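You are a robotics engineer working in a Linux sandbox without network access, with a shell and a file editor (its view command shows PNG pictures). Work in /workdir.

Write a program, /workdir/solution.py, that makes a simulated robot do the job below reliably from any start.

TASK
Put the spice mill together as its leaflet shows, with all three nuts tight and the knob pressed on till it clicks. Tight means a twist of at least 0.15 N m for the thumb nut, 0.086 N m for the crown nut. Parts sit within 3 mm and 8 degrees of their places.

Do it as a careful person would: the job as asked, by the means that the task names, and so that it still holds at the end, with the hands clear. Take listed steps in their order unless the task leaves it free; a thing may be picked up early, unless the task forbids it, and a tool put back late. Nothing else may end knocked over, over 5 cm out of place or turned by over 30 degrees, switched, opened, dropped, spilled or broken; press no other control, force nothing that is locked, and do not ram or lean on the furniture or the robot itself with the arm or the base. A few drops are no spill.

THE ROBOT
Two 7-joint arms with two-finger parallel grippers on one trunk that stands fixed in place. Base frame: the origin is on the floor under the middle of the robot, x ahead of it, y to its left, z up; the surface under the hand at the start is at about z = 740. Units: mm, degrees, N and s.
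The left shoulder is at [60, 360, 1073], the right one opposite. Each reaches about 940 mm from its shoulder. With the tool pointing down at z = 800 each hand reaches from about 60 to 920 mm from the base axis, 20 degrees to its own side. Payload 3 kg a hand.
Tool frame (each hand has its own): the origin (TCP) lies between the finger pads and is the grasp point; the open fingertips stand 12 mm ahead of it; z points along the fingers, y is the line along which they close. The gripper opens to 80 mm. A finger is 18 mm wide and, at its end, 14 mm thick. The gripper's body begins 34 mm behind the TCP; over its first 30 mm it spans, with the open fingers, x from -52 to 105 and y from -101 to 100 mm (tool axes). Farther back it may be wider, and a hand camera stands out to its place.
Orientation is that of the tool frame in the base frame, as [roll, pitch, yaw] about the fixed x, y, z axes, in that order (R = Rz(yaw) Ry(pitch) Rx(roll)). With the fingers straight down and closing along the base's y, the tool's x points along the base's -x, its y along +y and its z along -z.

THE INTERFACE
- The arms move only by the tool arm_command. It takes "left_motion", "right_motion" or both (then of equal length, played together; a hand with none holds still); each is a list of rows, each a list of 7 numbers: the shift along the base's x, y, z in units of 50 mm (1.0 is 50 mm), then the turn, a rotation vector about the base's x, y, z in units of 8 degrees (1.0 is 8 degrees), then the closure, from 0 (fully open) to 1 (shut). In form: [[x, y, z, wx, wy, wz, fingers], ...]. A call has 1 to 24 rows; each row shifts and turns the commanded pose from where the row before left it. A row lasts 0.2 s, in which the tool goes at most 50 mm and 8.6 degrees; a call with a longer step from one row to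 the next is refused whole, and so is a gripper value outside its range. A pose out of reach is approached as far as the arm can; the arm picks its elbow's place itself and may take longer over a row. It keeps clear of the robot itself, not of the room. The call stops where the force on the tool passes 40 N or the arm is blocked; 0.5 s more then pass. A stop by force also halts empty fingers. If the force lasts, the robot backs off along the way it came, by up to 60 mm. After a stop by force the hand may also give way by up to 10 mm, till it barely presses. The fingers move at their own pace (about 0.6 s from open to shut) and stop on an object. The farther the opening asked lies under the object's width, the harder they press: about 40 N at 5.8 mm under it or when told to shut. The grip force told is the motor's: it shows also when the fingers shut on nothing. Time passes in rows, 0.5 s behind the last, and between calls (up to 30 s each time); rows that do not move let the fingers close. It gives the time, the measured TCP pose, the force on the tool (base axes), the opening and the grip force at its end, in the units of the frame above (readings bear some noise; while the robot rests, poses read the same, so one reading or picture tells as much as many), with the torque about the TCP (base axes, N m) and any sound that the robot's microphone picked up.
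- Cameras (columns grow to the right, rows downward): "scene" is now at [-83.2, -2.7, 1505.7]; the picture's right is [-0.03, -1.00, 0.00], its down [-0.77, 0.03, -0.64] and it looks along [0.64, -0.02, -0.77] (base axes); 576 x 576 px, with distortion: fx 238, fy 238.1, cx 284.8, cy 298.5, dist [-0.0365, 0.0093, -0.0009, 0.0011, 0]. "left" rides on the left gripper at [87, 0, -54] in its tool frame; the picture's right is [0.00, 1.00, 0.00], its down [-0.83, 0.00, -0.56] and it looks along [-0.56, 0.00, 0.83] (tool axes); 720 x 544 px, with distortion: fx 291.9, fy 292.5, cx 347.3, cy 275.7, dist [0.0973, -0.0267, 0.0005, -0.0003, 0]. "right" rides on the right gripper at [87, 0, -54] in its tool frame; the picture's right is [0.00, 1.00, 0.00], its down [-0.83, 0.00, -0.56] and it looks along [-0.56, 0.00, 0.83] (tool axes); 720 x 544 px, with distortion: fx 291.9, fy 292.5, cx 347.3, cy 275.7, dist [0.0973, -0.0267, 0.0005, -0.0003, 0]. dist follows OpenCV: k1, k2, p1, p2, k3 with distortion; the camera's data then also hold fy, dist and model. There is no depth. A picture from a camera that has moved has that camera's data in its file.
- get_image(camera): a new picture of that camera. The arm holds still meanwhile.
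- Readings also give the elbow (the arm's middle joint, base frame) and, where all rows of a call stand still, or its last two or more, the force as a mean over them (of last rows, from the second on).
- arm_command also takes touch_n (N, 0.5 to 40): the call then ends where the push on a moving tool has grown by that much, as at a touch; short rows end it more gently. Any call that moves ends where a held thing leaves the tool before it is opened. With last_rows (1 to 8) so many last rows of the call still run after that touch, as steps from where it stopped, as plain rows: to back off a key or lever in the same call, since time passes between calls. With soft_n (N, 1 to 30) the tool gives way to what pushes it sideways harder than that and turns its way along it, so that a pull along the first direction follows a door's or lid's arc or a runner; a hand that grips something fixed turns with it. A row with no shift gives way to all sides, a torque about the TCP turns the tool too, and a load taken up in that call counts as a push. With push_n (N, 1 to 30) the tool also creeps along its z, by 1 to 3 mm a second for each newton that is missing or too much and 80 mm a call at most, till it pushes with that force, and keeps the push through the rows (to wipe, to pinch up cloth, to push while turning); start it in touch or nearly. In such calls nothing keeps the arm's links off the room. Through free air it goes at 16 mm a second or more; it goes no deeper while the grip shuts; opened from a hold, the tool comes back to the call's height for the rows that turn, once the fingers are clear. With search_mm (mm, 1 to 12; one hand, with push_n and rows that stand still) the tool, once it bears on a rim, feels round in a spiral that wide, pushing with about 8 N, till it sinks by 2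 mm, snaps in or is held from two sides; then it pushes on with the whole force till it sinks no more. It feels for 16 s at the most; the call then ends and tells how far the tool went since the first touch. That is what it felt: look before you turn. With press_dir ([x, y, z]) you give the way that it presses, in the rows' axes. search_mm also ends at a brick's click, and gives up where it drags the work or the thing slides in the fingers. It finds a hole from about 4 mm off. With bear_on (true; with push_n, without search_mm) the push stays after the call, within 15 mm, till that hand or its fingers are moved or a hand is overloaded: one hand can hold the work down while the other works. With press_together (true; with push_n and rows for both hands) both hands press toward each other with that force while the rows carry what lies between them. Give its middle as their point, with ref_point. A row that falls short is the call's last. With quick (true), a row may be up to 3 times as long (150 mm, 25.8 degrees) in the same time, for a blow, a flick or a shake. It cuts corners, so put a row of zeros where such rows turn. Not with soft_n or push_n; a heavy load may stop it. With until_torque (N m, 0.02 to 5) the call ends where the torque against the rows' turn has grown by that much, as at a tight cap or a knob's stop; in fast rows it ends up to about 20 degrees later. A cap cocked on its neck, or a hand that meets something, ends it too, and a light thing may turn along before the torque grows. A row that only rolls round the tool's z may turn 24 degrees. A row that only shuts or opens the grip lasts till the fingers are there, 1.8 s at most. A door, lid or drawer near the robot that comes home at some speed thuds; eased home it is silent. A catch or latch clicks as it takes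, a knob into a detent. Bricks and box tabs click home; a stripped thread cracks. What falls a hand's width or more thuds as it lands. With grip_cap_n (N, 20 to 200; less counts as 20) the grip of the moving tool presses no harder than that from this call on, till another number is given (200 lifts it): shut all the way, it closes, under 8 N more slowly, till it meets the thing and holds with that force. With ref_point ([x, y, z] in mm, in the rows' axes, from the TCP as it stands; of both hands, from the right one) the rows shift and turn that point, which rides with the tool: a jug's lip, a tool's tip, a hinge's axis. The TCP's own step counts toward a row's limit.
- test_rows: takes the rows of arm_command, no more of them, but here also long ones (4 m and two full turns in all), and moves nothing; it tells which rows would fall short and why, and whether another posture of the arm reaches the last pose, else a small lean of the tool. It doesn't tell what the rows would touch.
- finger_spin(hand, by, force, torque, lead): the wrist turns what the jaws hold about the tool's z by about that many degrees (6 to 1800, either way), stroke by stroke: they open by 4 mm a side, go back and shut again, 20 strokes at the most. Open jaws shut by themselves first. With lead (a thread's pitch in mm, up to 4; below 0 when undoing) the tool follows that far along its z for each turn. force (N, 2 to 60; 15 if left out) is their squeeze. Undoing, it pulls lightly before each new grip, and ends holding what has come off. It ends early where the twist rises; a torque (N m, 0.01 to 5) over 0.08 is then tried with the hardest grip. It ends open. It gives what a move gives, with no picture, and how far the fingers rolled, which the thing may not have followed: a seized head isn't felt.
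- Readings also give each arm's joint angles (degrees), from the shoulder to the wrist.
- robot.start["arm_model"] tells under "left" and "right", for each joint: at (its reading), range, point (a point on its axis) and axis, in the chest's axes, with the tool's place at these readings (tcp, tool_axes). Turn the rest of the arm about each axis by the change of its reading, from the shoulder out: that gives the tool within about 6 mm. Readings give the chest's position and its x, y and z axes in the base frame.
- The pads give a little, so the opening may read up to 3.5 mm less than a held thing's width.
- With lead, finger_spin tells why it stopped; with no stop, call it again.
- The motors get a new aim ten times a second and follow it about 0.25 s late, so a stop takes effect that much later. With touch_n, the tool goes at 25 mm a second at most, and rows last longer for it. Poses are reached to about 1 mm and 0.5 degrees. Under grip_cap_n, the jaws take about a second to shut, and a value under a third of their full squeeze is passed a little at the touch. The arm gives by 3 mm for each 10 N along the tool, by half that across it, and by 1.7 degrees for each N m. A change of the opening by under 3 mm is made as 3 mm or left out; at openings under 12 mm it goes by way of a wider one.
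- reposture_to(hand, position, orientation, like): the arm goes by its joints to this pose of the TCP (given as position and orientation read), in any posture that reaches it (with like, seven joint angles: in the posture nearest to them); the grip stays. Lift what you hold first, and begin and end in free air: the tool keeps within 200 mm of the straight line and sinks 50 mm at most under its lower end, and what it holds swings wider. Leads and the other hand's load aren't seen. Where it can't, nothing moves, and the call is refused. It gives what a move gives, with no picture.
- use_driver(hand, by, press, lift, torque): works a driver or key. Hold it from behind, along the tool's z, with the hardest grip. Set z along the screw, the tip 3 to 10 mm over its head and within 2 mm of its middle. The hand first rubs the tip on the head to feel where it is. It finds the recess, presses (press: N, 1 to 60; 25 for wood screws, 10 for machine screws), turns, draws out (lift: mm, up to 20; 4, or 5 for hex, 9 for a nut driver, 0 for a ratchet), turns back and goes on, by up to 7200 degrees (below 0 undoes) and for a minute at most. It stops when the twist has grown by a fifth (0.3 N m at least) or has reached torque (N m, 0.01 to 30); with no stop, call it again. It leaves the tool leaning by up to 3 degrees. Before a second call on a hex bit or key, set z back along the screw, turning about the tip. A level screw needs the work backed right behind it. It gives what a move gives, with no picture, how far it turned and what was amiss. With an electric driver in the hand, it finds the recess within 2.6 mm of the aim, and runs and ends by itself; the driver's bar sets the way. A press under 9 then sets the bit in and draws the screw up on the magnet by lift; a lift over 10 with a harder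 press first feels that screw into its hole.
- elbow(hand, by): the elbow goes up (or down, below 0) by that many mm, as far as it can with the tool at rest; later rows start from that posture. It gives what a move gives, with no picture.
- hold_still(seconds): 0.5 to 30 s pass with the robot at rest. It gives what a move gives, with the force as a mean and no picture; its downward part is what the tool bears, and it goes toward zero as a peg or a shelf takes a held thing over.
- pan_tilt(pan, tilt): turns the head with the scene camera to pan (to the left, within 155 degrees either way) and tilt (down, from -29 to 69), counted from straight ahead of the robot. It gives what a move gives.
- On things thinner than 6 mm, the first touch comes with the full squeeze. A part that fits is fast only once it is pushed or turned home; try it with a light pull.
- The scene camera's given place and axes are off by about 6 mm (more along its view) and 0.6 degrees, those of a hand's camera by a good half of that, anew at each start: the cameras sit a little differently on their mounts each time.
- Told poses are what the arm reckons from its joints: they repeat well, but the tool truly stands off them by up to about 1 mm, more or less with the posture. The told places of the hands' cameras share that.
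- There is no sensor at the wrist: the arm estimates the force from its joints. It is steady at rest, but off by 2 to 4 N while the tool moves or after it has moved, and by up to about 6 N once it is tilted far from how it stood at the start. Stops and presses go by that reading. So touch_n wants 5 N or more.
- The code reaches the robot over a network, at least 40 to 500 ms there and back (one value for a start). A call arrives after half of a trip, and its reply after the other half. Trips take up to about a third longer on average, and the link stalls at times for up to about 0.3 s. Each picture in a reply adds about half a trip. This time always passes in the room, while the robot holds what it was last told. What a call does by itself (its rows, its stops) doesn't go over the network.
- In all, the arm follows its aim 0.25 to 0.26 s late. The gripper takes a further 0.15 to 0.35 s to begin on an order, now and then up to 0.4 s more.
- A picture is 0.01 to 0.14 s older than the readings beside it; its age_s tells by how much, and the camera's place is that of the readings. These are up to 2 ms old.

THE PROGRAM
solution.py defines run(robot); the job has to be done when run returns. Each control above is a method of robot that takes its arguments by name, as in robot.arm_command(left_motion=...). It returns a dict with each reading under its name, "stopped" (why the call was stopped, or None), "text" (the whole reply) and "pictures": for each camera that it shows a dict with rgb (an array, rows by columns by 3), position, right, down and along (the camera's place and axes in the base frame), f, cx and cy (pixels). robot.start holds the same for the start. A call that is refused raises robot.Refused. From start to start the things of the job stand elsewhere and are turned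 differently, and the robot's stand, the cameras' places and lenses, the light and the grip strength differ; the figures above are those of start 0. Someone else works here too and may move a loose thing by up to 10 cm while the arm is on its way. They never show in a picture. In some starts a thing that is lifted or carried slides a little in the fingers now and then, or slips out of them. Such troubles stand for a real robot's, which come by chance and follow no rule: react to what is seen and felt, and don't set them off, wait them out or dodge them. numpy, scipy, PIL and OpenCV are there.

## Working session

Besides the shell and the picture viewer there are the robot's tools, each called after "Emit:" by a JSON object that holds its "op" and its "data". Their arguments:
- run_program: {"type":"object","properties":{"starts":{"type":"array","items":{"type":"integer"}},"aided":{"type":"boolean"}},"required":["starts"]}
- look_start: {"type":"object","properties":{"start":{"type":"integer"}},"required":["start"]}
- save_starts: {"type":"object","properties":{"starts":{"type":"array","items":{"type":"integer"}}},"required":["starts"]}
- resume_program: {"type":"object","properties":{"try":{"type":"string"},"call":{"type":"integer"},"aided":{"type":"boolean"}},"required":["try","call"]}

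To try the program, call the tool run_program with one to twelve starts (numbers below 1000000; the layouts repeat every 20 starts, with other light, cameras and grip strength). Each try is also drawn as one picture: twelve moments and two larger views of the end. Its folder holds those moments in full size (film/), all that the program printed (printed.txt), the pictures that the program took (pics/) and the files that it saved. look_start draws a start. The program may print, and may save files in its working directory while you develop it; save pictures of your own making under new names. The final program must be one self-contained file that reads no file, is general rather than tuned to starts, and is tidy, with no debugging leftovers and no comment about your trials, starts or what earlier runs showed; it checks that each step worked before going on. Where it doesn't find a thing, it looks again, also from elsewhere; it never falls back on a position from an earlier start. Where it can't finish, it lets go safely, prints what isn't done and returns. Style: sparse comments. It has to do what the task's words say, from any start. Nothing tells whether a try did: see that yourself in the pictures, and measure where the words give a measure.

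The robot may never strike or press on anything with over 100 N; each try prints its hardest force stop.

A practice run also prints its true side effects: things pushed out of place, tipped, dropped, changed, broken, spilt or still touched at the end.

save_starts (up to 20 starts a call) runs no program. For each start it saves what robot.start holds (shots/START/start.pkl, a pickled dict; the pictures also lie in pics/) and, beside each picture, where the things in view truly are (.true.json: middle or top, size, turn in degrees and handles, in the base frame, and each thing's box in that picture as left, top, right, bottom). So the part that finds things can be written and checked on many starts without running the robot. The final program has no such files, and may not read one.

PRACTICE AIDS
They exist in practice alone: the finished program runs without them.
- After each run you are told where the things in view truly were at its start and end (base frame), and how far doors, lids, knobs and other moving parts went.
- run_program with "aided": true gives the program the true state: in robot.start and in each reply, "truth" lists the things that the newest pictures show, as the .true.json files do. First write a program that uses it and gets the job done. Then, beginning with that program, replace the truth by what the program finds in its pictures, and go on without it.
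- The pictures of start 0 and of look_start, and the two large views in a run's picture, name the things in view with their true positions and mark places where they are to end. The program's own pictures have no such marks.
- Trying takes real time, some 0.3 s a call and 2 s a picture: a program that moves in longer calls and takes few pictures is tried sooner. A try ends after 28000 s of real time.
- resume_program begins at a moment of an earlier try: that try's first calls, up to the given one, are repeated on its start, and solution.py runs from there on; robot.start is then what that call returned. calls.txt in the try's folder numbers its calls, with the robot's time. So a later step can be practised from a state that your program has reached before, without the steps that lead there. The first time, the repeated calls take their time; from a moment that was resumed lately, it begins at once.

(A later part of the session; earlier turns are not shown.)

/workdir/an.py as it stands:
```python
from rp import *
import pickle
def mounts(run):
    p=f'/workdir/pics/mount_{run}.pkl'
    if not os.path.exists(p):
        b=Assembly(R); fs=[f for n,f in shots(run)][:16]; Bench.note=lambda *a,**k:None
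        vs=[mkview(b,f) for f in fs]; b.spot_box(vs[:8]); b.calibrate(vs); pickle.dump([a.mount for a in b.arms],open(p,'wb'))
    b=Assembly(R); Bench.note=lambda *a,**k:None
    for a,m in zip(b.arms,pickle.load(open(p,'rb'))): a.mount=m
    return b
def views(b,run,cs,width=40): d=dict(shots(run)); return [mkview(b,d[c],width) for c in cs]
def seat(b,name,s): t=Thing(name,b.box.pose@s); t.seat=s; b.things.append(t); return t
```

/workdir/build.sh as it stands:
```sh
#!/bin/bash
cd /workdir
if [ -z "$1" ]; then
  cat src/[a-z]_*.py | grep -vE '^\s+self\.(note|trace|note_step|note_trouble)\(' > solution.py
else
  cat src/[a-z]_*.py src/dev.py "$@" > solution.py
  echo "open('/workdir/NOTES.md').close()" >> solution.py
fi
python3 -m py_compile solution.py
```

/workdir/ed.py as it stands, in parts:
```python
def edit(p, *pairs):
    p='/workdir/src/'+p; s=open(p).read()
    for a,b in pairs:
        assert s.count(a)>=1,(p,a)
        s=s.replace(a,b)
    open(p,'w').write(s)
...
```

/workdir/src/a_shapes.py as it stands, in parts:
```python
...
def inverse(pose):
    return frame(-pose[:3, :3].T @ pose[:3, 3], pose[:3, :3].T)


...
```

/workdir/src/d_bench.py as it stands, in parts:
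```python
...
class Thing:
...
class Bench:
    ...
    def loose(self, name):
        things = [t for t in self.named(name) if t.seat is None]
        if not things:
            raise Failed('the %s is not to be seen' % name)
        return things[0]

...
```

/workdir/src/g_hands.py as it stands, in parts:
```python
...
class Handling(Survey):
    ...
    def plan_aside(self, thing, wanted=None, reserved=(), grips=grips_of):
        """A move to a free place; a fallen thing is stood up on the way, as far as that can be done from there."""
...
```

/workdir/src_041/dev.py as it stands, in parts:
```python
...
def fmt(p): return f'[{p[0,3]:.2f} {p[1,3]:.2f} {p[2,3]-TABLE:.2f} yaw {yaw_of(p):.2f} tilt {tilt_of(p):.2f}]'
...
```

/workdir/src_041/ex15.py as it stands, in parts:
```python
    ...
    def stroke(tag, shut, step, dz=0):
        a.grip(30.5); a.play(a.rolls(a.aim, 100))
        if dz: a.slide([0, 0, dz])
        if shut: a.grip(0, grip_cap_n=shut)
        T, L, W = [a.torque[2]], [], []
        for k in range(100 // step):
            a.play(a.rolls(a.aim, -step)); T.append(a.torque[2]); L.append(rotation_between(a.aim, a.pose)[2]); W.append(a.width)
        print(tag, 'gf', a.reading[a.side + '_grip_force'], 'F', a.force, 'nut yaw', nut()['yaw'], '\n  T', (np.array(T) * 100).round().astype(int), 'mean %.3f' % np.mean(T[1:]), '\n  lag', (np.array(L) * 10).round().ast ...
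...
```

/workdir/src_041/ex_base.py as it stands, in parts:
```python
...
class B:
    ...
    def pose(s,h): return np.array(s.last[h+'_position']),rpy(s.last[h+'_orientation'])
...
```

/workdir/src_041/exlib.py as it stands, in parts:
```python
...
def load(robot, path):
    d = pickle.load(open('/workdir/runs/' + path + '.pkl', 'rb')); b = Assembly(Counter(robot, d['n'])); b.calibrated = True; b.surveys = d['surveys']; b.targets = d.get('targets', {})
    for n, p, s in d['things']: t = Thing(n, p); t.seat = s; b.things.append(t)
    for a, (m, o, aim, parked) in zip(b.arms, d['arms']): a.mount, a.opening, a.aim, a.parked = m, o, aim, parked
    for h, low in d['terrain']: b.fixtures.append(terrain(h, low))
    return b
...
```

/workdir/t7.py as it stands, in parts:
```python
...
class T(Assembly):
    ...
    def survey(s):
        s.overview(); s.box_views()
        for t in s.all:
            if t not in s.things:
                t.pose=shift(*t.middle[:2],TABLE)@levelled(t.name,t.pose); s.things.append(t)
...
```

```bash
cd /workdir && sed -n 108,180p src/j_steps.py && sed -n 285,330p src/j_steps.py
```

```text
        shares = np.linspace(0, 1, int(abs(by) / step) + 2)[1:]
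        if not arm.play([axis @ turn(z=by * s) @ inverse(axis) @ arm.aim for s in shares]):
            raise Failed('the crank does not turn')

    def wind(self, arm, nut, thread, way, relieve=lambda: None):
        """Runs a nut down in strokes until the twist is felt, and felt again in a fresh grip after relieve has been called.
        way is where the hand faces at mid-stroke."""
        height = nut.seat[2, 3]

        def tool(yaw):
            return self.place_of(tool_at([*nut.seat[:2, 3], height + thread.tips + 12], way + yaw))

        top = self.CRUISE - self.lowest(arm, tool(0))
        if apart(arm.aim, tool(0)) > 5:
            self.travel(arm, raised(tool(0), top), alone=False)
        arm.grip(thread.opening)
        arm.move(raised(tool(0), arm.aim[2, 3] - tool(0)[2, 3]))
        if not arm.ease(tool(0), 10):
            raise Failed('the hand met something at the %s' % nut.name)
        arm.settle(tool(0))
        yaw, cap, free, felt_at = 0.0, 20, [], -np.inf
        for stroke in range(70):
            arm.regrip(thread.opening, nut.seat[2, 3] - height, thread.arc - yaw, cap)
            nut.seat[2, 3] = height
            if not thread.opening - 11 < arm.width < thread.opening - 4:
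                self.forget(nut)
                raise Undone('the %s is not between the fingers' % nut.name)
            yaw, felt, widths = thread.arc, [], [arm.width]
            if len(free) < 8 or height > thread.tight + 0.8 * thread.pitch:
                free.append(arm.torque[2])
                step = 2 * thread.arc
            else:
                step = 4 if stroke == felt_at + 1 else 20
            while yaw > -thread.arc:
                step = min(step, yaw + thread.arc)
                if not arm.play(arm.rolls(arm.aim, -step)):
                    raise Failed('the hand was stopped at the %s' % nut.name)
                yaw -= step
                height = max(height - thread.pitch * step / 360, thread.tight)
                felt.append(arm.torque[2] - np.median(free))
                widths.append(arm.width)
                if len(felt) >= 8 and np.mean(felt[-8:]) > thread.twist + 0.06:
                    self.trace(arm, 'tight %s' % np.round(felt, 2))
                    arm.grip(thread.opening + 3, grip_cap_n=200)
                    if stroke > felt_at + 2:
                        felt_at = stroke
                        relieve()
                        break
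                    nut.seat[2, 3] = thread.tight
                    nut.pose = self.box.pose @ nut.seat
                    return
                step = 1.5 if np.mean(felt[-2:]) > thread.twist else 4 if cap > 20 or max(felt[-2:]) > 0.1 else 20
            self.trace(arm, 'stroke %.1f cap %d %s %s other %s' % (height, cap, np.round(felt, 2), np.ptp(widths).round(1), arm.other.force))
            if len(felt) == 1:
                free.append(arm.torque[2])
            elif max(widths - np.minimum.accumulate(widths)) > 0.7 or len(felt) > 12 and np.median(felt) > 0.09:
                cap = 200
        raise Failed('the %s does not get tight' % nut.name)


# ---------------------------------------------------------------- the leaflet's steps

# heights of the nut's foot when set on and when tight, its pitch, the twist asked for,
# and the hand's stroke: half arc, opening, fingertips over the nut's foot
Thread = collections.namedtuple('Thread', 'loose tight pitch twist arc opening tips')
THUMB = Thread(88.0, 81.3, 1.0, 0.15, 50, 30.5, 7.0)
CROWN = Thread(145.7, 141.3, 0.8, 0.086, 45, 29.5, 4.0)
DRAWER_SEAT = shift(0, -70, 10)

# the drawer's way in, by its right rear corner: place in the box, yaw and dip. The corner comes down on the base plate
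# and enters first, then the side finds the slot's wall and the rest swings in
DRAWER_WAY = [shift(x, y, 10 + z) @ turn(z=yaw) @ turn(x=-dip) @ shift(-29, -100) for x, y, z, yaw, dip in (
    (26, -83, 3.5, 8, 3), (26, -74, 3.5, 8, 3), (26, -74, -1, 8, 3), (26, -66, -1, 8, 3), (30.5, -66, -1, 8, 3),
        except Failed:
            self.forget(self.fitted('crank'))
            raise

    def find_square(self, views):
        """Measures how the spindle's square is turned in the box."""
        spindle = self.fitted('spindle')
        self.hide(views, spindle)
        pose, _ = sweep(views, SHAPES['square'], spindle.pose, 1.5, 0.5, range(-45, 45, 3))
        pose, support = refine(views, SHAPES['square'], pose, (1, 1, 0.5, 0.01, 0.01, 5), reaches=(2, 1.5, 1.5))
        self.note('square', Thing('square', spindle.pose), views, pose, support)
        if support < 0.4:
            raise Failed("the spindle's square does not show")
        return wrap(yaw_of(pose) - yaw_of(self.box.pose), 90)

    def tighten_crown_nut(self):
        """One hand forks the crank's end, so that the spindle can't turn along."""
        arm, helper = self.arms
        nut = self.fitted('crown nut')
        yaw = self.find_crank(self.look_down(arm))
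        if abs(yaw) > 25:
            yaw = self.point_crank()
        fork = self.box.pose @ turn(z=yaw) @ tool_at([78, 0, 136], 180, 65)
        self.travel(helper, fork @ shift(z=-45), 50)
        if not helper.ease(fork, 10):
            raise Failed('the hand met something at the crank')
        helper.settle(fork)
        helper.grip(20.5)
        self.swing(helper, -yaw, 3)
        self.wind(arm, nut, CROWN, 0, lambda: (helper.grip(32), helper.grip(20.5)))
        self.rise(arm)
        helper.grip(40)
        helper.move(helper.aim @ shift(z=-45), step=15)
        views = self.look_down(arm)
        self.find_crank(views)
        if abs(self.height_off(views, nut)) > 2.5 or tilt_of(self.fitted('crank').pose) > 2.8:
            raise Failed('the crown nut is not down on the crank')

    def press_knob(self):
        knob, crank = self.loose('knob'), self.fitted('crank')
        pin = shift(CRANK_THROW, 0, 8)
        arm, seat, views = self.bring(knob, frame(spot(crank.seat @ pin)), [(0, 0), (180, 0)])
        self.find_crank(views, clamped=True)
        seat[:3, 3] = spot(crank.seat @ pin)
        arm.clicked = False
        self.sink(arm, self.place_of(seat), 13, 0.0, 5.0)
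```

```bash
cd /workdir && cat > e1.py <<'EOF'
from ed import *
edit('j_steps.py',
("relieve=lambda: None):", "relieve=None):"),
('''        """Runs a nut down in strokes until the twist is felt, and felt again in a fresh grip after relieve has been called.
        way is where the hand faces at mid-stroke."""''',
'''        """Runs a nut down in strokes until the twist is felt; with relieve, it has to be felt again after that has been called.
        way is where the hand faces at mid-stroke."""'''),
("if stroke > felt_at + 2:", "if relieve and stroke > felt_at + 2:"))
EOF
python3 e1.py && rm e1.py && ./build.sh && python3 lint.py; grep -h "tight \[" runs/03[0-9]*/printed.txt | tail -6 | cut -c1-260
export OMP_NUM_THREADS=1
(timeout 70 python3 t7.py 0 0 10 14 2>&1 | cut -c1-300) &
(timeout 70 python3 - <<'EOF' 2>&1 | tail -8 | cut -c1-300
from an import *
b=survey('041_start73')
b.things=[]
for n,p,s,c in pickle.load(open('/tmp/s73.pkl','rb')):
    t=Thing(n,p); t.seat=s; t.caught=c; b.things.append(t)
r=b.loose('ring'); print(fmt(r.pose), r.caught, 'lug axis z', r.pose[2,0].round(2), 'y axis z', r.pose[2,1].round(2))
m=b.plan_aside(r)
print(m and (m.grasp.arm.side, m.grasp.span, m.grasp.opening, fmt(inverse(m.grasp.hold)), fmt(m.rest)))
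EOF
) & wait
```

```text
unused run
long []
[677.01 -12.79 75.83 yaw -88.04 tilt 17.43] True lug axis z -0.01 y axis z -0.3
('left', 7, 16, '[32.50 -0.00 -726.00 yaw 180.00 tilt 180.00]', '[460.00 -0.00 0.00 yaw -87.96 tilt 0.00]')
10 T BOX (cranL) (knobR24) The spice mill is put  524c 18s 0 []
14 - BOX (thumR15) (knobR15) (knobL24) The spice mill is put  517c 19s 0 []
```

```bash
cd /workdir && ./build.sh && cp solution.py clean_042.py && rm -rf src_042 && cp -r src src_042 && grep -cE "self\.(note|trace)|open\(" solution.py; wc -l solution.py
```

```text
0
2261 solution.py
```

Emit:
{"op": "run_program", "data": {"starts": [74,75,76,77,78,79,80,81,82,83]}}

```text
start 74: the program ran to its end; ended at 1466 s after 934 calls; force stops 0; side effects: none; picture: runs/042_start74/film.png
truly, at the start (base frame, mm): spice mill box middle [688.0, -60.0, 788.0], turned 77.0 degrees; mill drawer middle [587.0, -430.0, 760.0], turned -84.0 degrees; mill spindle middle [672.0, 95.0, 798.0], turned -108.0 degrees; cone burr middle [382.0, 219.0, 750.0], turned -43.0 degrees; ring burr middle [474.0, -7.0, 748.0], turned -109.0 degrees; brass spacer middle [490.0, 163.0, 750.0], turned -136.0 degrees; mill hopper middle [660.0, 255.0, 761.0], turned 68.0 degrees; nylon washer middle [715.0, -259.0, 742.0], turned 2.0 degrees; copper collar middle [640.0, -232.0, 744.0], turned -164.0 degrees; mill crank middle [409.0, -182.0, 750.0], turned -18.0 degrees; thumb nut middle [554.0, 7.0, 747.0], turned 92.0 degrees; thumb nut middle [809.0, -306.0, 747.0], turned 22.0 degrees; crown nut middle [737.0, -346.0, 749.0], turned -172.0 degrees; crank knob middle [564.0, -234.0, 753.0], turned -18.0 degrees; spindle block middle [672.0, 95.0, 751.0], turned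 -108.0 degrees; spice mill leaflet middle [909.0, -25.0, 873.0], turned -92.0 degrees
truly, at the end (base frame, mm): spice mill box middle [620.0, -101.0, 788.0], turned -88.0 degrees; mill drawer middle [585.0, -102.0, 770.0], turned -88.0 degrees; cone burr middle [620.0, -101.0, 817.0], turned -18.0 degrees; ring burr middle [620.0, -101.0, 818.0], turned -87.0 degrees; mill hopper middle [620.0, -101.0, 839.0], turned 92.0 degrees; copper collar middle [621.0, -102.0, 869.0], turned -156.0 degrees; mill crank middle [622.0, -138.0, 883.0], turned -88.0 degrees; thumb nut middle [675.0, -41.0, 829.0], turned 75.0 degrees; thumb nut middle [564.0, -162.0, 829.0], turned 13.0 degrees; crown nut middle [620.0, -102.0, 891.0], turned 100.0 degrees; crank knob middle [623.0, -172.0, 898.0], turned -131.0 degrees; orange dot key middle [620.0, -515.0, 749.0], turned -90.0 degrees; yellow dot key middle [620.0, -604.0, 749.0], turned -90.0 degrees; sharp key middle [645.0, -562.0, 754.0], turned -90.0 degrees; pink dot key middle [619.0, -668.0, 749.0], turned -90.0 degrees; sharp key middle [645.0, -708.0, 754.0], turned -90.0 degrees
The spice mill is put together.

start 75: the program ran to its end; ended at 1826 s after 1101 calls; force stops 0; side effects: none; picture: runs/042_start75/film.png
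truly, at the start (base frame, mm): spice mill box middle [760.0, 40.0, 788.0], turned -90.0 degrees; mill drawer middle [654.0, -141.0, 760.0], turned -111.0 degrees; mill spindle middle [621.0, 86.0, 798.0], turned -80.0 degrees; cone burr middle [622.0, -16.0, 750.0], turned -84.0 degrees; ring burr middle [816.0, 193.0, 748.0], turned 22.0 degrees; brass spacer middle [858.0, -89.0, 750.0], turned 91.0 degrees; mill hopper middle [762.0, 346.0, 761.0], turned -91.0 degrees; nylon washer middle [767.0, -197.0, 742.0], turned 34.0 degrees; copper collar middle [473.0, -40.0, 744.0], turned -142.0 degrees; mill crank middle [658.0, -330.0, 750.0], turned 61.0 degrees; thumb nut middle [871.0, -197.0, 747.0], turned 153.0 degrees; thumb nut middle [780.0, -94.0, 747.0], turned -130.0 degrees; crown nut middle [709.0, -241.0, 749.0], turned 84.0 degrees; crank knob middle [889.0, -286.0, 753.0], turned 118.0 degrees; spindle block middle [621.0, 86.0, 751.0], turned -80.0 degrees; orange dot key middle [720.0, -415.0, 749.0], turned -90.0 degrees
truly, at the end (base frame, mm): spice mill box middle [633.0, -78.0, 788.0], turned -83.0 degrees; mill drawer middle [599.0, -82.0, 770.0], turned -83.0 degrees; ring burr middle [633.0, -78.0, 818.0], turned -83.0 degrees; mill hopper middle [633.0, -77.0, 839.0], turned 97.0 degrees; copper collar middle [633.0, -78.0, 869.0], turned -137.0 degrees; mill crank middle [638.0, -113.0, 883.0], turned -83.0 degrees; thumb nut middle [583.0, -143.0, 829.0], turned 145.0 degrees; thumb nut middle [684.0, -13.0, 829.0], turned 143.0 degrees; crown nut middle [633.0, -78.0, 891.0], turned -20.0 degrees; crank knob middle [642.0, -147.0, 898.0], turned 128.0 degrees; yellow dot key middle [720.0, -504.0, 749.0], turned -90.0 degrees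; pink dot key middle [719.0, -568.0, 749.0], turned -90.0 degrees; teal dot key middle [720.0, -656.0, 749.0], turned -90.0 degrees; sharp key middle [745.0, -608.0, 754.0], turned -90.0 degrees
Trouble with the drawer: the right hand was stopped on its way (stopped in row 3 (right hand): the held thing left the tool; the commanded pose is now the measured one).
Trouble with the cone burr: the cone is not where it was.
The spice mill is put together.

start 76: the program ran to its end; ended at 1561 s after 972 calls; force stops 0; side effects: none; picture: runs/042_start76/film.png
truly, at the start (base frame, mm): spice mill box middle [655.0, -40.0, 788.0], turned -11.0 degrees; mill drawer middle [463.0, -86.0, 760.0], turned 90.0 degrees; mill spindle middle [597.0, 120.0, 798.0], turned -85.0 degrees; cone burr middle [515.0, 54.0, 750.0], turned 51.0 degrees; ring burr middle [495.0, 147.0, 748.0], turned 15.0 degrees; brass spacer middle [786.0, 42.0, 750.0], turned -167.0 degrees; mill hopper middle [677.0, 210.0, 761.0], turned -131.0 degrees; nylon washer middle [526.0, -202.0, 742.0], turned 166.0 degrees; copper collar middle [532.0, -335.0, 744.0], turned -53.0 degrees; mill crank middle [588.0, -309.0, 750.0], turned -95.0 degrees; thumb nut middle [446.0, -221.0, 747.0], turned -58.0 degrees; thumb nut middle [738.0, -232.0, 747.0], turned 26.0 degrees; crown nut middle [834.0, -359.0, 749.0], turned 42.0 degrees; crank knob middle [658.0, -257.0, 753.0], turned -1.0 degrees; spindle block middle [597.0, 120.0, 751.0], turned -85.0 degrees; spice mill leaflet middle [909.0, -60.0, 873.0], turned -90.0 degrees
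truly, at the end (base frame, mm): spice mill box middle [634.0, -70.0, 788.0], turned -79.0 degrees; mill drawer middle [600.0, -77.0, 770.0], turned -79.0 degrees; brass spacer middle [634.0, -71.0, 837.0], turned 138.0 degrees; mill hopper middle [633.0, -70.0, 839.0], turned 101.0 degrees; nylon washer middle [633.0, -71.0, 862.0], turned 115.0 degrees; copper collar middle [634.0, -71.0, 869.0], turned -58.0 degrees; mill crank middle [640.0, -107.0, 883.0], turned -79.0 degrees; thumb nut middle [679.0, -2.0, 829.0], turned -113.0 degrees; thumb nut middle [588.0, -138.0, 829.0], turned 71.0 degrees; crown nut middle [633.0, -72.0, 891.0], turned -66.0 degrees; crank knob middle [646.0, -140.0, 897.0], turned -94.0 degrees; orange dot key middle [620.0, -515.0, 749.0], turned -90.0 degrees; yellow dot key middle [620.0, -604.0, 749.0], turned -90.0 degrees; sharp key middle [645.0, -562.0, 754.0], turned -90.0 degrees; pink dot key middle [619.0, -668.0, 749.0], turned -90.0 degrees; sharp key middle [645.0, -708.0, 754.0], turned -90.0 degrees
Trouble with the knob: the left hand was stopped on its way (out of reach).
The spice mill is put together.

start 77: the program ran to its end; ended at 1791 s after 1065 calls; force stops 0; side effects: none; picture: runs/042_start77/film.png
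truly, at the start (base frame, mm): spice mill box middle [719.0, -77.0, 788.0], turned -73.0 degrees; mill drawer middle [613.0, -269.0, 760.0], turned 109.0 degrees; mill spindle middle [613.0, 84.0, 798.0], turned -69.0 degrees; cone burr middle [519.0, 192.0, 750.0], turned -137.0 degrees; ring burr middle [504.0, 11.0, 748.0], turned 5.0 degrees; brass spacer middle [560.0, -157.0, 750.0], turned 40.0 degrees; mill hopper middle [739.0, 213.0, 761.0], turned -133.0 degrees; nylon washer middle [497.0, -49.0, 742.0], turned 145.0 degrees; copper collar middle [463.0, -210.0, 744.0], turned 138.0 degrees; mill crank middle [874.0, -402.0, 750.0], turned 14.0 degrees; thumb nut middle [781.0, -245.0, 747.0], turned -105.0 degrees; thumb nut middle [576.0, -107.0, 747.0], turned -80.0 degrees; crown nut middle [589.0, -366.0, 749.0], turned -30.0 degrees; crank knob middle [519.0, -358.0, 753.0], turned -163.0 degrees; spindle block middle [613.0, 84.0, 751.0], turned -69.0 degrees; orange dot key middle [670.0, -515.0, 749.0], turned -90.0 degrees
truly, at the end (base frame, mm): spice mill box middle [660.0, -46.0, 788.0], turned -80.0 degrees; mill drawer middle [626.0, -52.0, 770.0], turned -80.0 degrees; ring burr middle [660.0, -46.0, 818.0], turned -80.0 degrees; brass spacer middle [660.0, -47.0, 837.0], turned -46.0 degrees; mill hopper middle [661.0, -46.0, 839.0], turned -80.0 degrees; nylon washer middle [661.0, -46.0, 862.0], turned 137.0 degrees; copper collar middle [661.0, -46.0, 869.0], turned 117.0 degrees; mill crank middle [666.0, -82.0, 883.0], turned -81.0 degrees; thumb nut middle [613.0, -113.0, 829.0], turned -119.0 degrees; thumb nut middle [708.0, 20.0, 829.0], turned -100.0 degrees; crown nut middle [661.0, -47.0, 891.0], turned -151.0 degrees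; crank knob middle [672.0, -116.0, 898.0], turned -140.0 degrees; orange dot key middle [670.0, -515.0, 749.0], turned -90.0 degrees; yellow dot key middle [670.0, -604.0, 749.0], turned -90.0 degrees; sharp key middle [695.0, -562.0, 754.0], turned -90.0 degrees; pink dot key middle [669.0, -668.0, 749.0], turned -90.0 degrees
Trouble with the hopper: the hopper could not be lifted (stopped in row 3 (left hand): the held thing left the tool; the commanded pose is now the measured one).
Trouble with the hopper: the hopper does not go down.
The spice mill is put together.

start 78: the program ran to its end; ended at 1449 s after 904 calls; force stops 1, the hardest at 40 N; side effects: none; picture: runs/042_start78/film.png
truly, at the start (base frame, mm): spice mill box middle [662.0, 108.0, 788.0], turned -97.0 degrees; mill drawer middle [483.0, 39.0, 760.0], turned -84.0 degrees; mill spindle middle [713.0, 256.0, 798.0], turned -103.0 degrees; cone burr middle [494.0, 111.0, 750.0], turned -168.0 degrees; ring burr middle [405.0, 221.0, 748.0], turned 76.0 degrees; brass spacer middle [591.0, -112.0, 750.0], turned -135.0 degrees; mill hopper middle [685.0, 355.0, 761.0], turned -135.0 degrees; nylon washer middle [475.0, 188.0, 742.0], turned -7.0 degrees; copper collar middle [631.0, -31.0, 744.0], turned -3.0 degrees; mill crank middle [640.0, -176.0, 750.0], turned -23.0 degrees; thumb nut middle [772.0, -187.0, 747.0], turned 171.0 degrees; thumb nut middle [436.0, -182.0, 747.0], turned -25.0 degrees; crown nut middle [755.0, -138.0, 749.0], turned 143.0 degrees; crank knob middle [797.0, -297.0, 753.0], turned 167.0 degrees; spindle block middle [713.0, 256.0, 751.0], turned -103.0 degrees; orange dot key middle [620.0, -365.0, 749.0], turned -90.0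 degrees
truly, at the end (base frame, mm): spice mill box middle [671.0, 29.0, 788.0], turned -89.0 degrees; mill drawer middle [637.0, 28.0, 770.0], turned -89.0 degrees; ring burr middle [672.0, 29.0, 818.0], turned 90.0 degrees; brass spacer middle [671.0, 28.0, 837.0], turned -140.0 degrees; mill hopper middle [671.0, 28.0, 839.0], turned -89.0 degrees; nylon washer middle [671.0, 28.0, 862.0], turned 20.0 degrees; copper collar middle [671.0, 28.0, 869.0], turned -55.0 degrees; mill crank middle [672.0, -9.0, 883.0], turned -89.0 degrees; thumb nut middle [614.0, -30.0, 829.0], turned 145.0 degrees; thumb nut middle [728.0, 87.0, 829.0], turned -79.0 degrees; crown nut middle [671.0, 27.0, 891.0], turned -7.0 degrees; crank knob middle [673.0, -43.0, 897.0], turned -119.0 degrees; teal dot key middle [620.0, -606.0, 749.0], turned -90.0 degrees; sharp key middle [645.0, -558.0, 754.0], turned -90.0 degrees; pink dot key middle [619.0, -518.0, 749.0], turned -90.0 degrees; yellow dot key middle [620.0, -454.0, 749.0], turned -90.0 degrees
The spice mill is put together.

start 79: the program ran to its end; ended at 1452 s after 947 calls; force stops 0; side effects: none; picture: runs/042_start79/film.png
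truly, at the start (base frame, mm): spice mill box middle [693.0, 33.0, 788.0], turned -96.0 degrees; mill drawer middle [470.0, -23.0, 760.0], turned -38.0 degrees; mill spindle middle [697.0, 217.0, 798.0], turned -84.0 degrees; cone burr middle [777.0, 245.0, 750.0], turned 156.0 degrees; ring burr middle [472.0, 317.0, 748.0], turned -34.0 degrees; brass spacer middle [706.0, -91.0, 750.0], turned 173.0 degrees; mill hopper middle [689.0, 378.0, 761.0], turned -108.0 degrees; nylon washer middle [494.0, 140.0, 742.0], turned 20.0 degrees; copper collar middle [567.0, 196.0, 744.0], turned -123.0 degrees; mill crank middle [692.0, -149.0, 750.0], turned 12.0 degrees; thumb nut middle [765.0, -232.0, 747.0], turned 125.0 degrees; thumb nut middle [769.0, -90.0, 747.0], turned -11.0 degrees; crown nut middle [658.0, -223.0, 749.0], turned -32.0 degrees; crank knob middle [671.0, -280.0, 753.0], turned 32.0 degrees; spindle block middle [697.0, 217.0, 751.0], turned -84.0 degrees
truly, at the end (base frame, mm): spice mill box middle [655.0, 50.0, 788.0], turned -81.0 degrees; mill drawer middle [620.0, 44.0, 770.0], turned -80.0 degrees; cone burr middle [654.0, 49.0, 817.0], turned 153.0 degrees; ring burr middle [655.0, 50.0, 818.0], turned -80.0 degrees; brass spacer middle [654.0, 48.0, 837.0], turned 109.0 degrees; mill hopper middle [654.0, 49.0, 839.0], turned -80.0 degrees; copper collar middle [655.0, 48.0, 869.0], turned -101.0 degrees; mill crank middle [660.0, 12.0, 883.0], turned -81.0 degrees; thumb nut middle [607.0, -17.0, 829.0], turned 109.0 degrees; thumb nut middle [702.0, 116.0, 829.0], turned -123.0 degrees; crown nut middle [655.0, 48.0, 891.0], turned -87.0 degrees; crank knob middle [665.0, -22.0, 897.0], turned -171.0 degrees; yellow dot key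 middle [670.0, -504.0, 749.0], turned -90.0 degrees; pink dot key middle [669.0, -568.0, 749.0], turned -90.0 degrees; teal dot key middle [670.0, -657.0, 749.0], turned -90.0 degrees; sharp key middle [695.0, -608.0, 754.0], turned -90.0 degrees
Trouble with the first thumb nut: the thumb nut is not where it was.
The spice mill is put together.

start 80: the program ran to its end; ended at 1806 s after 1098 calls; force stops 0; side effects: none; picture: runs/042_start80/film.png
truly, at the start (base frame, mm): spice mill box middle [638.0, -8.0, 788.0], turned -90.0 degrees; mill drawer middle [476.0, -247.0, 760.0], turned -96.0 degrees; mill spindle middle [582.0, 190.0, 798.0], turned -79.0 degrees; cone burr middle [710.0, 114.0, 750.0], turned 2.0 degrees; ring burr middle [377.0, 164.0, 748.0], turned -123.0 degrees; brass spacer middle [505.0, 93.0, 750.0], turned 91.0 degrees; mill hopper middle [685.0, 255.0, 761.0], turned -135.0 degrees; nylon washer middle [459.0, 117.0, 742.0], turned -116.0 degrees; copper collar middle [467.0, -22.0, 744.0], turned -160.0 degrees; mill crank middle [672.0, -189.0, 750.0], turned -15.0 degrees; thumb nut middle [746.0, -381.0, 747.0], turned 179.0 degrees; thumb nut middle [354.0, -259.0, 747.0], turned -119.0 degrees; crown nut middle [757.0, -162.0, 749.0], turned -36.0 degrees; crank knob middle [390.0, 29.0, 753.0], turned -136.0 degrees; spindle block middle [582.0, 190.0, 751.0], turned -79.0 degrees; orange dot key middle [620.0, -465.0, 749.0], turned -90.0 degrees
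truly, at the end (base frame, mm): spice mill box middle [632.0, -68.0, 788.0], turned -83.0 degrees; mill drawer middle [597.0, -72.0, 770.0], turned -83.0 degrees; ring burr middle [631.0, -67.0, 818.0], turned -84.0 degrees; mill hopper middle [633.0, -68.0, 839.0], turned -83.0 degrees; copper collar middle [633.0, -69.0, 869.0], turned -158.0 degrees; mill crank middle [637.0, -105.0, 883.0], turned -83.0 degrees; thumb nut middle [581.0, -132.0, 829.0], turned -163.0 degrees; thumb nut middle [683.0, -4.0, 829.0], turned -163.0 degrees; crown nut middle [632.0, -70.0, 891.0], turned -60.0 degrees; crank knob middle [640.0, -139.0, 897.0], turned -175.0 degrees; yellow dot key middle [620.0, -554.0, 749.0], turned -90.0 degrees; pink dot key middle [619.0, -618.0, 749.0], turned -90.0 degrees; sharp key middle [645.0, -512.0, 754.0], turned -90.0 degrees; orange dot key middle [620.0, -465.0, 749.0], turned -90.0 degrees; sharp key middle [645.0, -658.0, 754.0], turned -90.0 degrees; teal dot key middle [620.0, -707.0, 749.0], turned -90.0 degrees
Trouble with tightening the crown nut: the crown nut is not down on the crank.
Trouble with tightening the crown nut: the crown nut is not down on the crank.
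The spice mill is put together.

start 81: the program ran to its end; ended at 1442 s after 852 calls; force stops 0; side effects: none; picture: runs/042_start81/film.png
truly, at the start (base frame, mm): spice mill box middle [659.0, 32.0, 788.0], turned -90.0 degrees; mill drawer middle [722.0, -292.0, 760.0], turned 179.0 degrees; mill spindle middle [516.0, 177.0, 798.0], turned -80.0 degrees; cone burr middle [418.0, 260.0, 750.0], turned -86.0 degrees; ring burr middle [688.0, 185.0, 748.0], turned -155.0 degrees; brass spacer middle [472.0, -27.0, 750.0], turned -97.0 degrees; mill hopper middle [698.0, 337.0, 761.0], turned -98.0 degrees; nylon washer middle [744.0, -97.0, 742.0], turned 147.0 degrees; copper collar middle [427.0, -101.0, 744.0], turned -162.0 degrees; mill crank middle [559.0, -122.0, 750.0], turned -176.0 degrees; thumb nut middle [538.0, -68.0, 747.0], turned 145.0 degrees; thumb nut middle [686.0, -113.0, 747.0], turned 161.0 degrees; crown nut middle [643.0, -163.0, 749.0], turned 8.0 degrees; crank knob middle [623.0, -283.0, 753.0], turned 119.0 degrees; spindle block middle [516.0, 177.0, 751.0], turned -80.0 degrees; spice mill leaflet middle [909.0, 40.0, 873.0], turned -90.0 degrees
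truly, at the end (base frame, mm): spice mill box middle [658.0, 31.0, 788.0], turned -90.0 degrees; mill drawer middle [624.0, 31.0, 770.0], turned -90.0 degrees; ring burr middle [658.0, 31.0, 818.0], turned -90.0 degrees; mill hopper middle [658.0, 30.0, 839.0], turned -90.0 degrees; copper collar middle [658.0, 30.0, 869.0], turned 160.0 degrees; mill crank middle [658.0, -7.0, 883.0], turned -89.0 degrees; thumb nut middle [716.0, 89.0, 829.0], turned -176.0 degrees; thumb nut middle [601.0, -28.0, 829.0], turned 117.0 degrees; crown nut middle [658.0, 29.0, 891.0], turned -82.0 degrees; crank knob middle [659.0, -41.0, 897.0], turned 108.0 degrees; yellow dot key middle [620.0, -504.0, 749.0], turned -90.0 degrees; pink dot key middle [619.0, -568.0, 749.0], turned -90.0 degrees; sharp key middle [645.0, -608.0, 754.0], turned -90.0 degrees; teal dot key middle [620.0, -656.0, 749.0], turned -90.0 degrees; sharp key middle [645.0, -462.0, 754.0], turned -90.0 degrees; orange dot key middle [620.0, -415.0, 749.0], turned -90.0 degrees
The spice mill is put together.

start 82: the program ran to its end; ended at 1803 s after 1049 calls; force stops 0; side effects: none; picture: runs/042_start82/film.png
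truly, at the start (base frame, mm): spice mill box middle [770.0, 104.0, 788.0], turned -97.0 degrees; mill drawer middle [460.0, -149.0, 760.0], turned 164.0 degrees; mill spindle middle [715.0, 250.0, 798.0], turned -100.0 degrees; cone burr middle [546.0, 205.0, 750.0], turned -93.0 degrees; ring burr middle [590.0, 406.0, 748.0], turned 66.0 degrees; brass spacer middle [533.0, 145.0, 750.0], turned -163.0 degrees; mill hopper middle [803.0, 402.0, 761.0], turned 18.0 degrees; nylon washer middle [710.0, -272.0, 742.0], turned -56.0 degrees; copper collar middle [626.0, 312.0, 744.0], turned -88.0 degrees; mill crank middle [615.0, 107.0, 750.0], turned 29.0 degrees; thumb nut middle [831.0, -58.0, 747.0], turned 19.0 degrees; thumb nut middle [933.0, -273.0, 747.0], turned 103.0 degrees; crown nut middle [746.0, -107.0, 749.0], turned -177.0 degrees; crank knob middle [539.0, -4.0, 753.0], turned 141.0 degrees; spindle block middle [715.0, 250.0, 751.0], turned -100.0 degrees
truly, at the end (base frame, mm): spice mill box middle [601.0, -64.0, 788.0], turned -90.0 degrees; mill drawer middle [566.0, -64.0, 770.0], turned -90.0 degrees; ring burr middle [601.0, -63.0, 818.0], turned -90.0 degrees; mill hopper middle [601.0, -64.0, 839.0], turned 90.0 degrees; copper collar middle [601.0, -64.0, 869.0], turned -114.0 degrees; mill crank middle [601.0, -101.0, 883.0], turned -91.0 degrees; thumb nut middle [658.0, -6.0, 829.0], turned -36.0 degrees; thumb nut middle [543.0, -123.0, 829.0], turned 19.0 degrees; crown nut middle [601.0, -65.0, 891.0], turned -49.0 degrees; crank knob middle [600.0, -135.0, 898.0], turned 135.0 degrees; teal dot key middle [720.0, -607.0, 749.0], turned -90.0 degrees; pink dot key middle [719.0, -518.0, 749.0], turned -90.0 degrees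; sharp key middle [745.0, -558.0, 754.0], turned -90.0 degrees; yellow dot key middle [720.0, -454.0, 749.0], turned -90.0 degrees
Trouble with the ring burr: the left hand was stopped on its way (stopped in row 12 (left hand): the held thing left the tool; the commanded pose is now the measured one).
The spice mill is put together.

start 83: the program ran to its end; ended at 1494 s after 911 calls; force stops 0; side effects: none; picture: runs/042_start83/film.png
truly, at the start (base frame, mm): spice mill box middle [694.0, 59.0, 788.0], turned 13.0 degrees; mill drawer middle [578.0, -114.0, 760.0], turned -85.0 degrees; mill spindle middle [566.0, 231.0, 798.0], turned -119.0 degrees; cone burr middle [432.0, 324.0, 750.0], turned 4.0 degrees; ring burr middle [510.0, -25.0, 748.0], turned 25.0 degrees; brass spacer middle [763.0, -89.0, 750.0], turned 10.0 degrees; mill hopper middle [682.0, 306.0, 761.0], turned -134.0 degrees; nylon washer middle [371.0, 173.0, 742.0], turned -121.0 degrees; copper collar middle [339.0, -168.0, 744.0], turned -61.0 degrees; mill crank middle [584.0, -208.0, 750.0], turned -15.0 degrees; thumb nut middle [732.0, -224.0, 747.0], turned 164.0 degrees; thumb nut middle [596.0, -347.0, 747.0], turned -59.0 degrees; crown nut middle [378.0, -57.0, 749.0], turned -178.0 degrees; crank knob middle [739.0, -139.0, 753.0], turned 96.0 degrees; spindle block middle [566.0, 231.0, 751.0], turned -119.0 degrees; spice mill leaflet middle [909.0, 40.0, 873.0], turned -90.0 degrees
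truly, at the end (base frame, mm): spice mill box middle [647.0, 70.0, 788.0], turned -85.0 degrees; mill drawer middle [612.0, 67.0, 770.0], turned -85.0 degrees; cone burr middle [647.0, 70.0, 817.0], turned 12.0 degrees; ring burr middle [647.0, 71.0, 818.0], turned -83.0 degrees; brass spacer middle [647.0, 70.0, 837.0], turned 49.0 degrees; mill hopper middle [647.0, 70.0, 839.0], turned -84.0 degrees; copper collar middle [647.0, 70.0, 869.0], turned -87.0 degrees; mill crank middle [650.0, 33.0, 883.0], turned -85.0 degrees; thumb nut middle [699.0, 134.0, 829.0], turned 74.0 degrees; thumb nut middle [594.0, 7.0, 829.0], turned -49.0 degrees; crown nut middle [647.0, 69.0, 891.0], turned 17.0 degrees; crank knob middle [652.0, -1.0, 898.0], turned 171.0 degrees; yellow dot key middle [620.0, -504.0, 749.0], turned -90.0 degrees; pink dot key middle [619.0, -568.0, 749.0], turned -90.0 degrees; sharp key middle [645.0, -608.0, 754.0], turned -90.0 degrees; teal dot key middle [620.0, -657.0, 749.0], turned -90.0 degrees
The spice mill is put together.
```

```bash
cd /workdir && cmp solution.py clean_042.py && echo same && python3 lint.py; grep -nE "open\(|pickle|imwrite|start [0-9]|truth|/workdir" solution.py | head; for d in runs/042_*; do echo "$d click=$(grep -ci click $d/calls.txt) crack=$(grep -ci crack $d/calls.txt) thud=$(grep -ci thud $d/calls.txt)"; done; tail -3 runs/042_start80/calls.txt | cut -c1-250; ls runs/042_start80
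```

```text
same
unused run
long []
runs/042_start74 click=0 crack=0 thud=0
runs/042_start75 click=0 crack=0 thud=0
runs/042_start76 click=0 crack=0 thud=0
runs/042_start77 click=0 crack=0 thud=0
runs/042_start78 click=0 crack=0 thud=0
runs/042_start79 click=0 crack=0 thud=0
runs/042_start80 click=0 crack=0 thud=0
runs/042_start81 click=0 crack=0 thud=0
runs/042_start82 click=0 crack=0 thud=0
runs/042_start83 click=0 crack=0 thud=0
1096 1800.8 s get_image
1097 1802.3 s elbow
1098 1806.0 s arm_command
calls.txt
film
film.png
pics
printed.txt
solution.py
```

View /workdir/runs/042_start80/film.png

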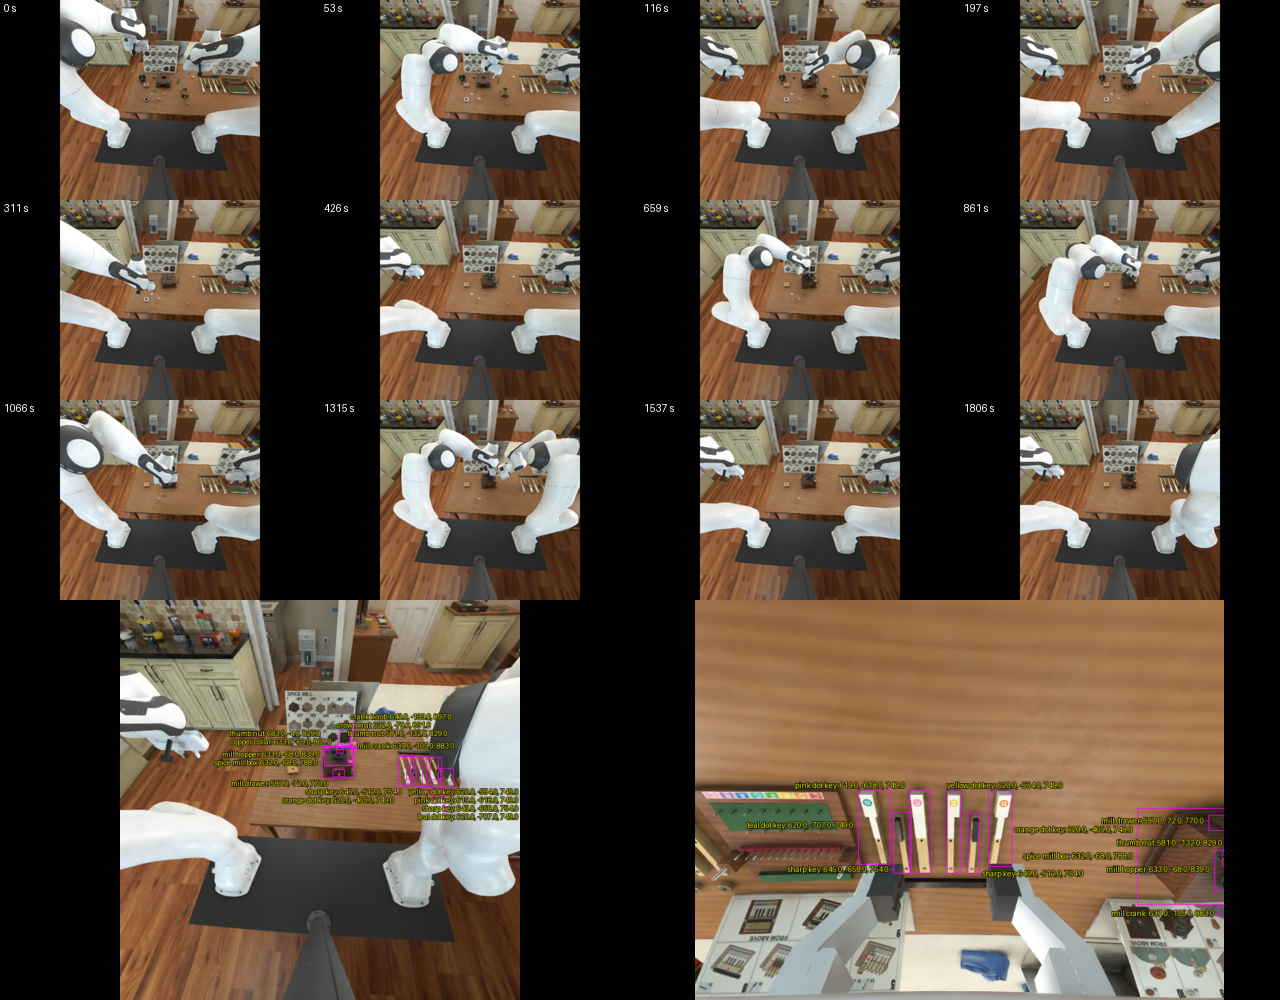

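```bash
cd /workdir && grep -n "def press_knob" -A32 solution.py | cut -c1-150; grep -n "clicked" solution.py; echo; grep -nE "^\s*#|  # " solution.py | cut -c1-150; cmp solution.py runs/042_start80/solution.py && echo "same as tested"
```

```text
2160:    def press_knob(self):
2161-        knob, crank = self.loose('knob'), self.fitted('crank')
2162-        pin = shift(CRANK_THROW, 0, 8)
2163-        arm, seat, views = self.bring(knob, frame(spot(crank.seat @ pin)), [(0, 0), (180, 0)])
2164-        self.find_crank(views, clamped=True)
2165-        seat[:3, 3] = spot(crank.seat @ pin)
2166-        arm.clicked = False
2167-        self.sink(arm, self.place_of(seat), 13, 0.0, 5.0)
2168-        for force in (12, 18, 24, 30, 30, 30):
2169-            if not arm.clicked:
2170-                arm.play([arm.aim] * 6, push_n=force)
2171-        if not arm.clicked:
2172-            raise Failed('the knob does not click')
2173-        arm.play([arm.aim] * 4, push_n=2)
2174-        self.leave(arm, seat)
2175-
2176-    def point_crank(self):
2177-        """Nudges the crank, between nearly shut fingers, to where the leaflet has it. Returns what is left."""
2178-        crank, knobs = self.fitted('crank'), [t for t in self.mill if t.name == 'knob']
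2179-        cage, height = (27.5, 172) if knobs else (19.5, 144)
2180-        arm = self.arms[1]
2181-        for trial in range(6):
2182-            yaw = self.find_crank(self.look_at_mill(arm, self.box.pose @ turn(z=yaw_of(crank.seat)) @ tool_at([50, 0, height], 180)))
2183-            for knob in knobs:
2184-                knob.seat = crank.seat @ shift(CRANK_THROW, 0, 8)
2185-                knob.pose = self.box.pose @ knob.seat
2186-            if abs(yaw) < 1 + trial / 4:
2187-                return yaw
2188-            tool = self.box.pose @ turn(z=yaw) @ tool_at([CRANK_THROW if knobs else 50, 0, height], 180)
2189-            self.travel(arm, raised(tool, 30), cage + 14)
2190-            if not arm.ease(tool, 8):
2191-                raise Failed('the hand met something at the crank')
2192-            arm.settle(tool)
557:        self.parked = self.clicked = False
601:        self.clicked |= any(line.startswith('heard') and 'thud' not in line for line in self.reading['text'].splitlines())
2166:        arm.clicked = False
2169:            if not arm.clicked:
2171:        if not arm.clicked:

23:# ---------------------------------------------------------------- poses
118:# ---------------------------------------------------------------- shapes
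328:# ---------------------------------------------------------------- fitting shapes to pictures
538:# ---------------------------------------------------------------- one arm
708:# ---------------------------------------------------------------- the table and what stands on it
877:# ---------------------------------------------------------------- maps of the table
879:# colours as against the table's, in logarithms: red over blue, green over both, brightness
1041:# ---------------------------------------------------------------- finding things
1043:# the easily mistaken ones come last, when the others' places are taken
1050:# the turns in which a part may come to rest when it has fallen over
1341:# ---------------------------------------------------------------- picking and putting down
1349:# parts that have to be turned right for the last of their way down: from what height, and the step in which turns are tried
1352:# a standing part's grips: x, y and the fingertips' height in its frame, its width there, the hand's yaws;
1353:# the first is the one that it is fitted with
1372:# a fallen part's grips: the point between the pads, its width there and its axis along which the fingers close, if it matters
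1442:# a grasp, how the thing is to rest, and the pose near to that in which it is let go
1701:# ---------------------------------------------------------------- room to work
1703:# what the drawer and the hand that holds it sweep in front of the box
1848:# ---------------------------------------------------------------- fitting parts
2008:# ---------------------------------------------------------------- the leaflet's steps
2010:# heights of the nut's foot when set on and when tight, its pitch, the twist asked for,
2011:# and the hand's stroke: half arc, opening, fingertips over the nut's foot
2017:# the drawer's way in, by its right rear corner: place in the box, yaw and dip. The corner comes down on the base plate
2018:# and enters first, then the side finds the slot's wall and the rest swings in
same as tested
```

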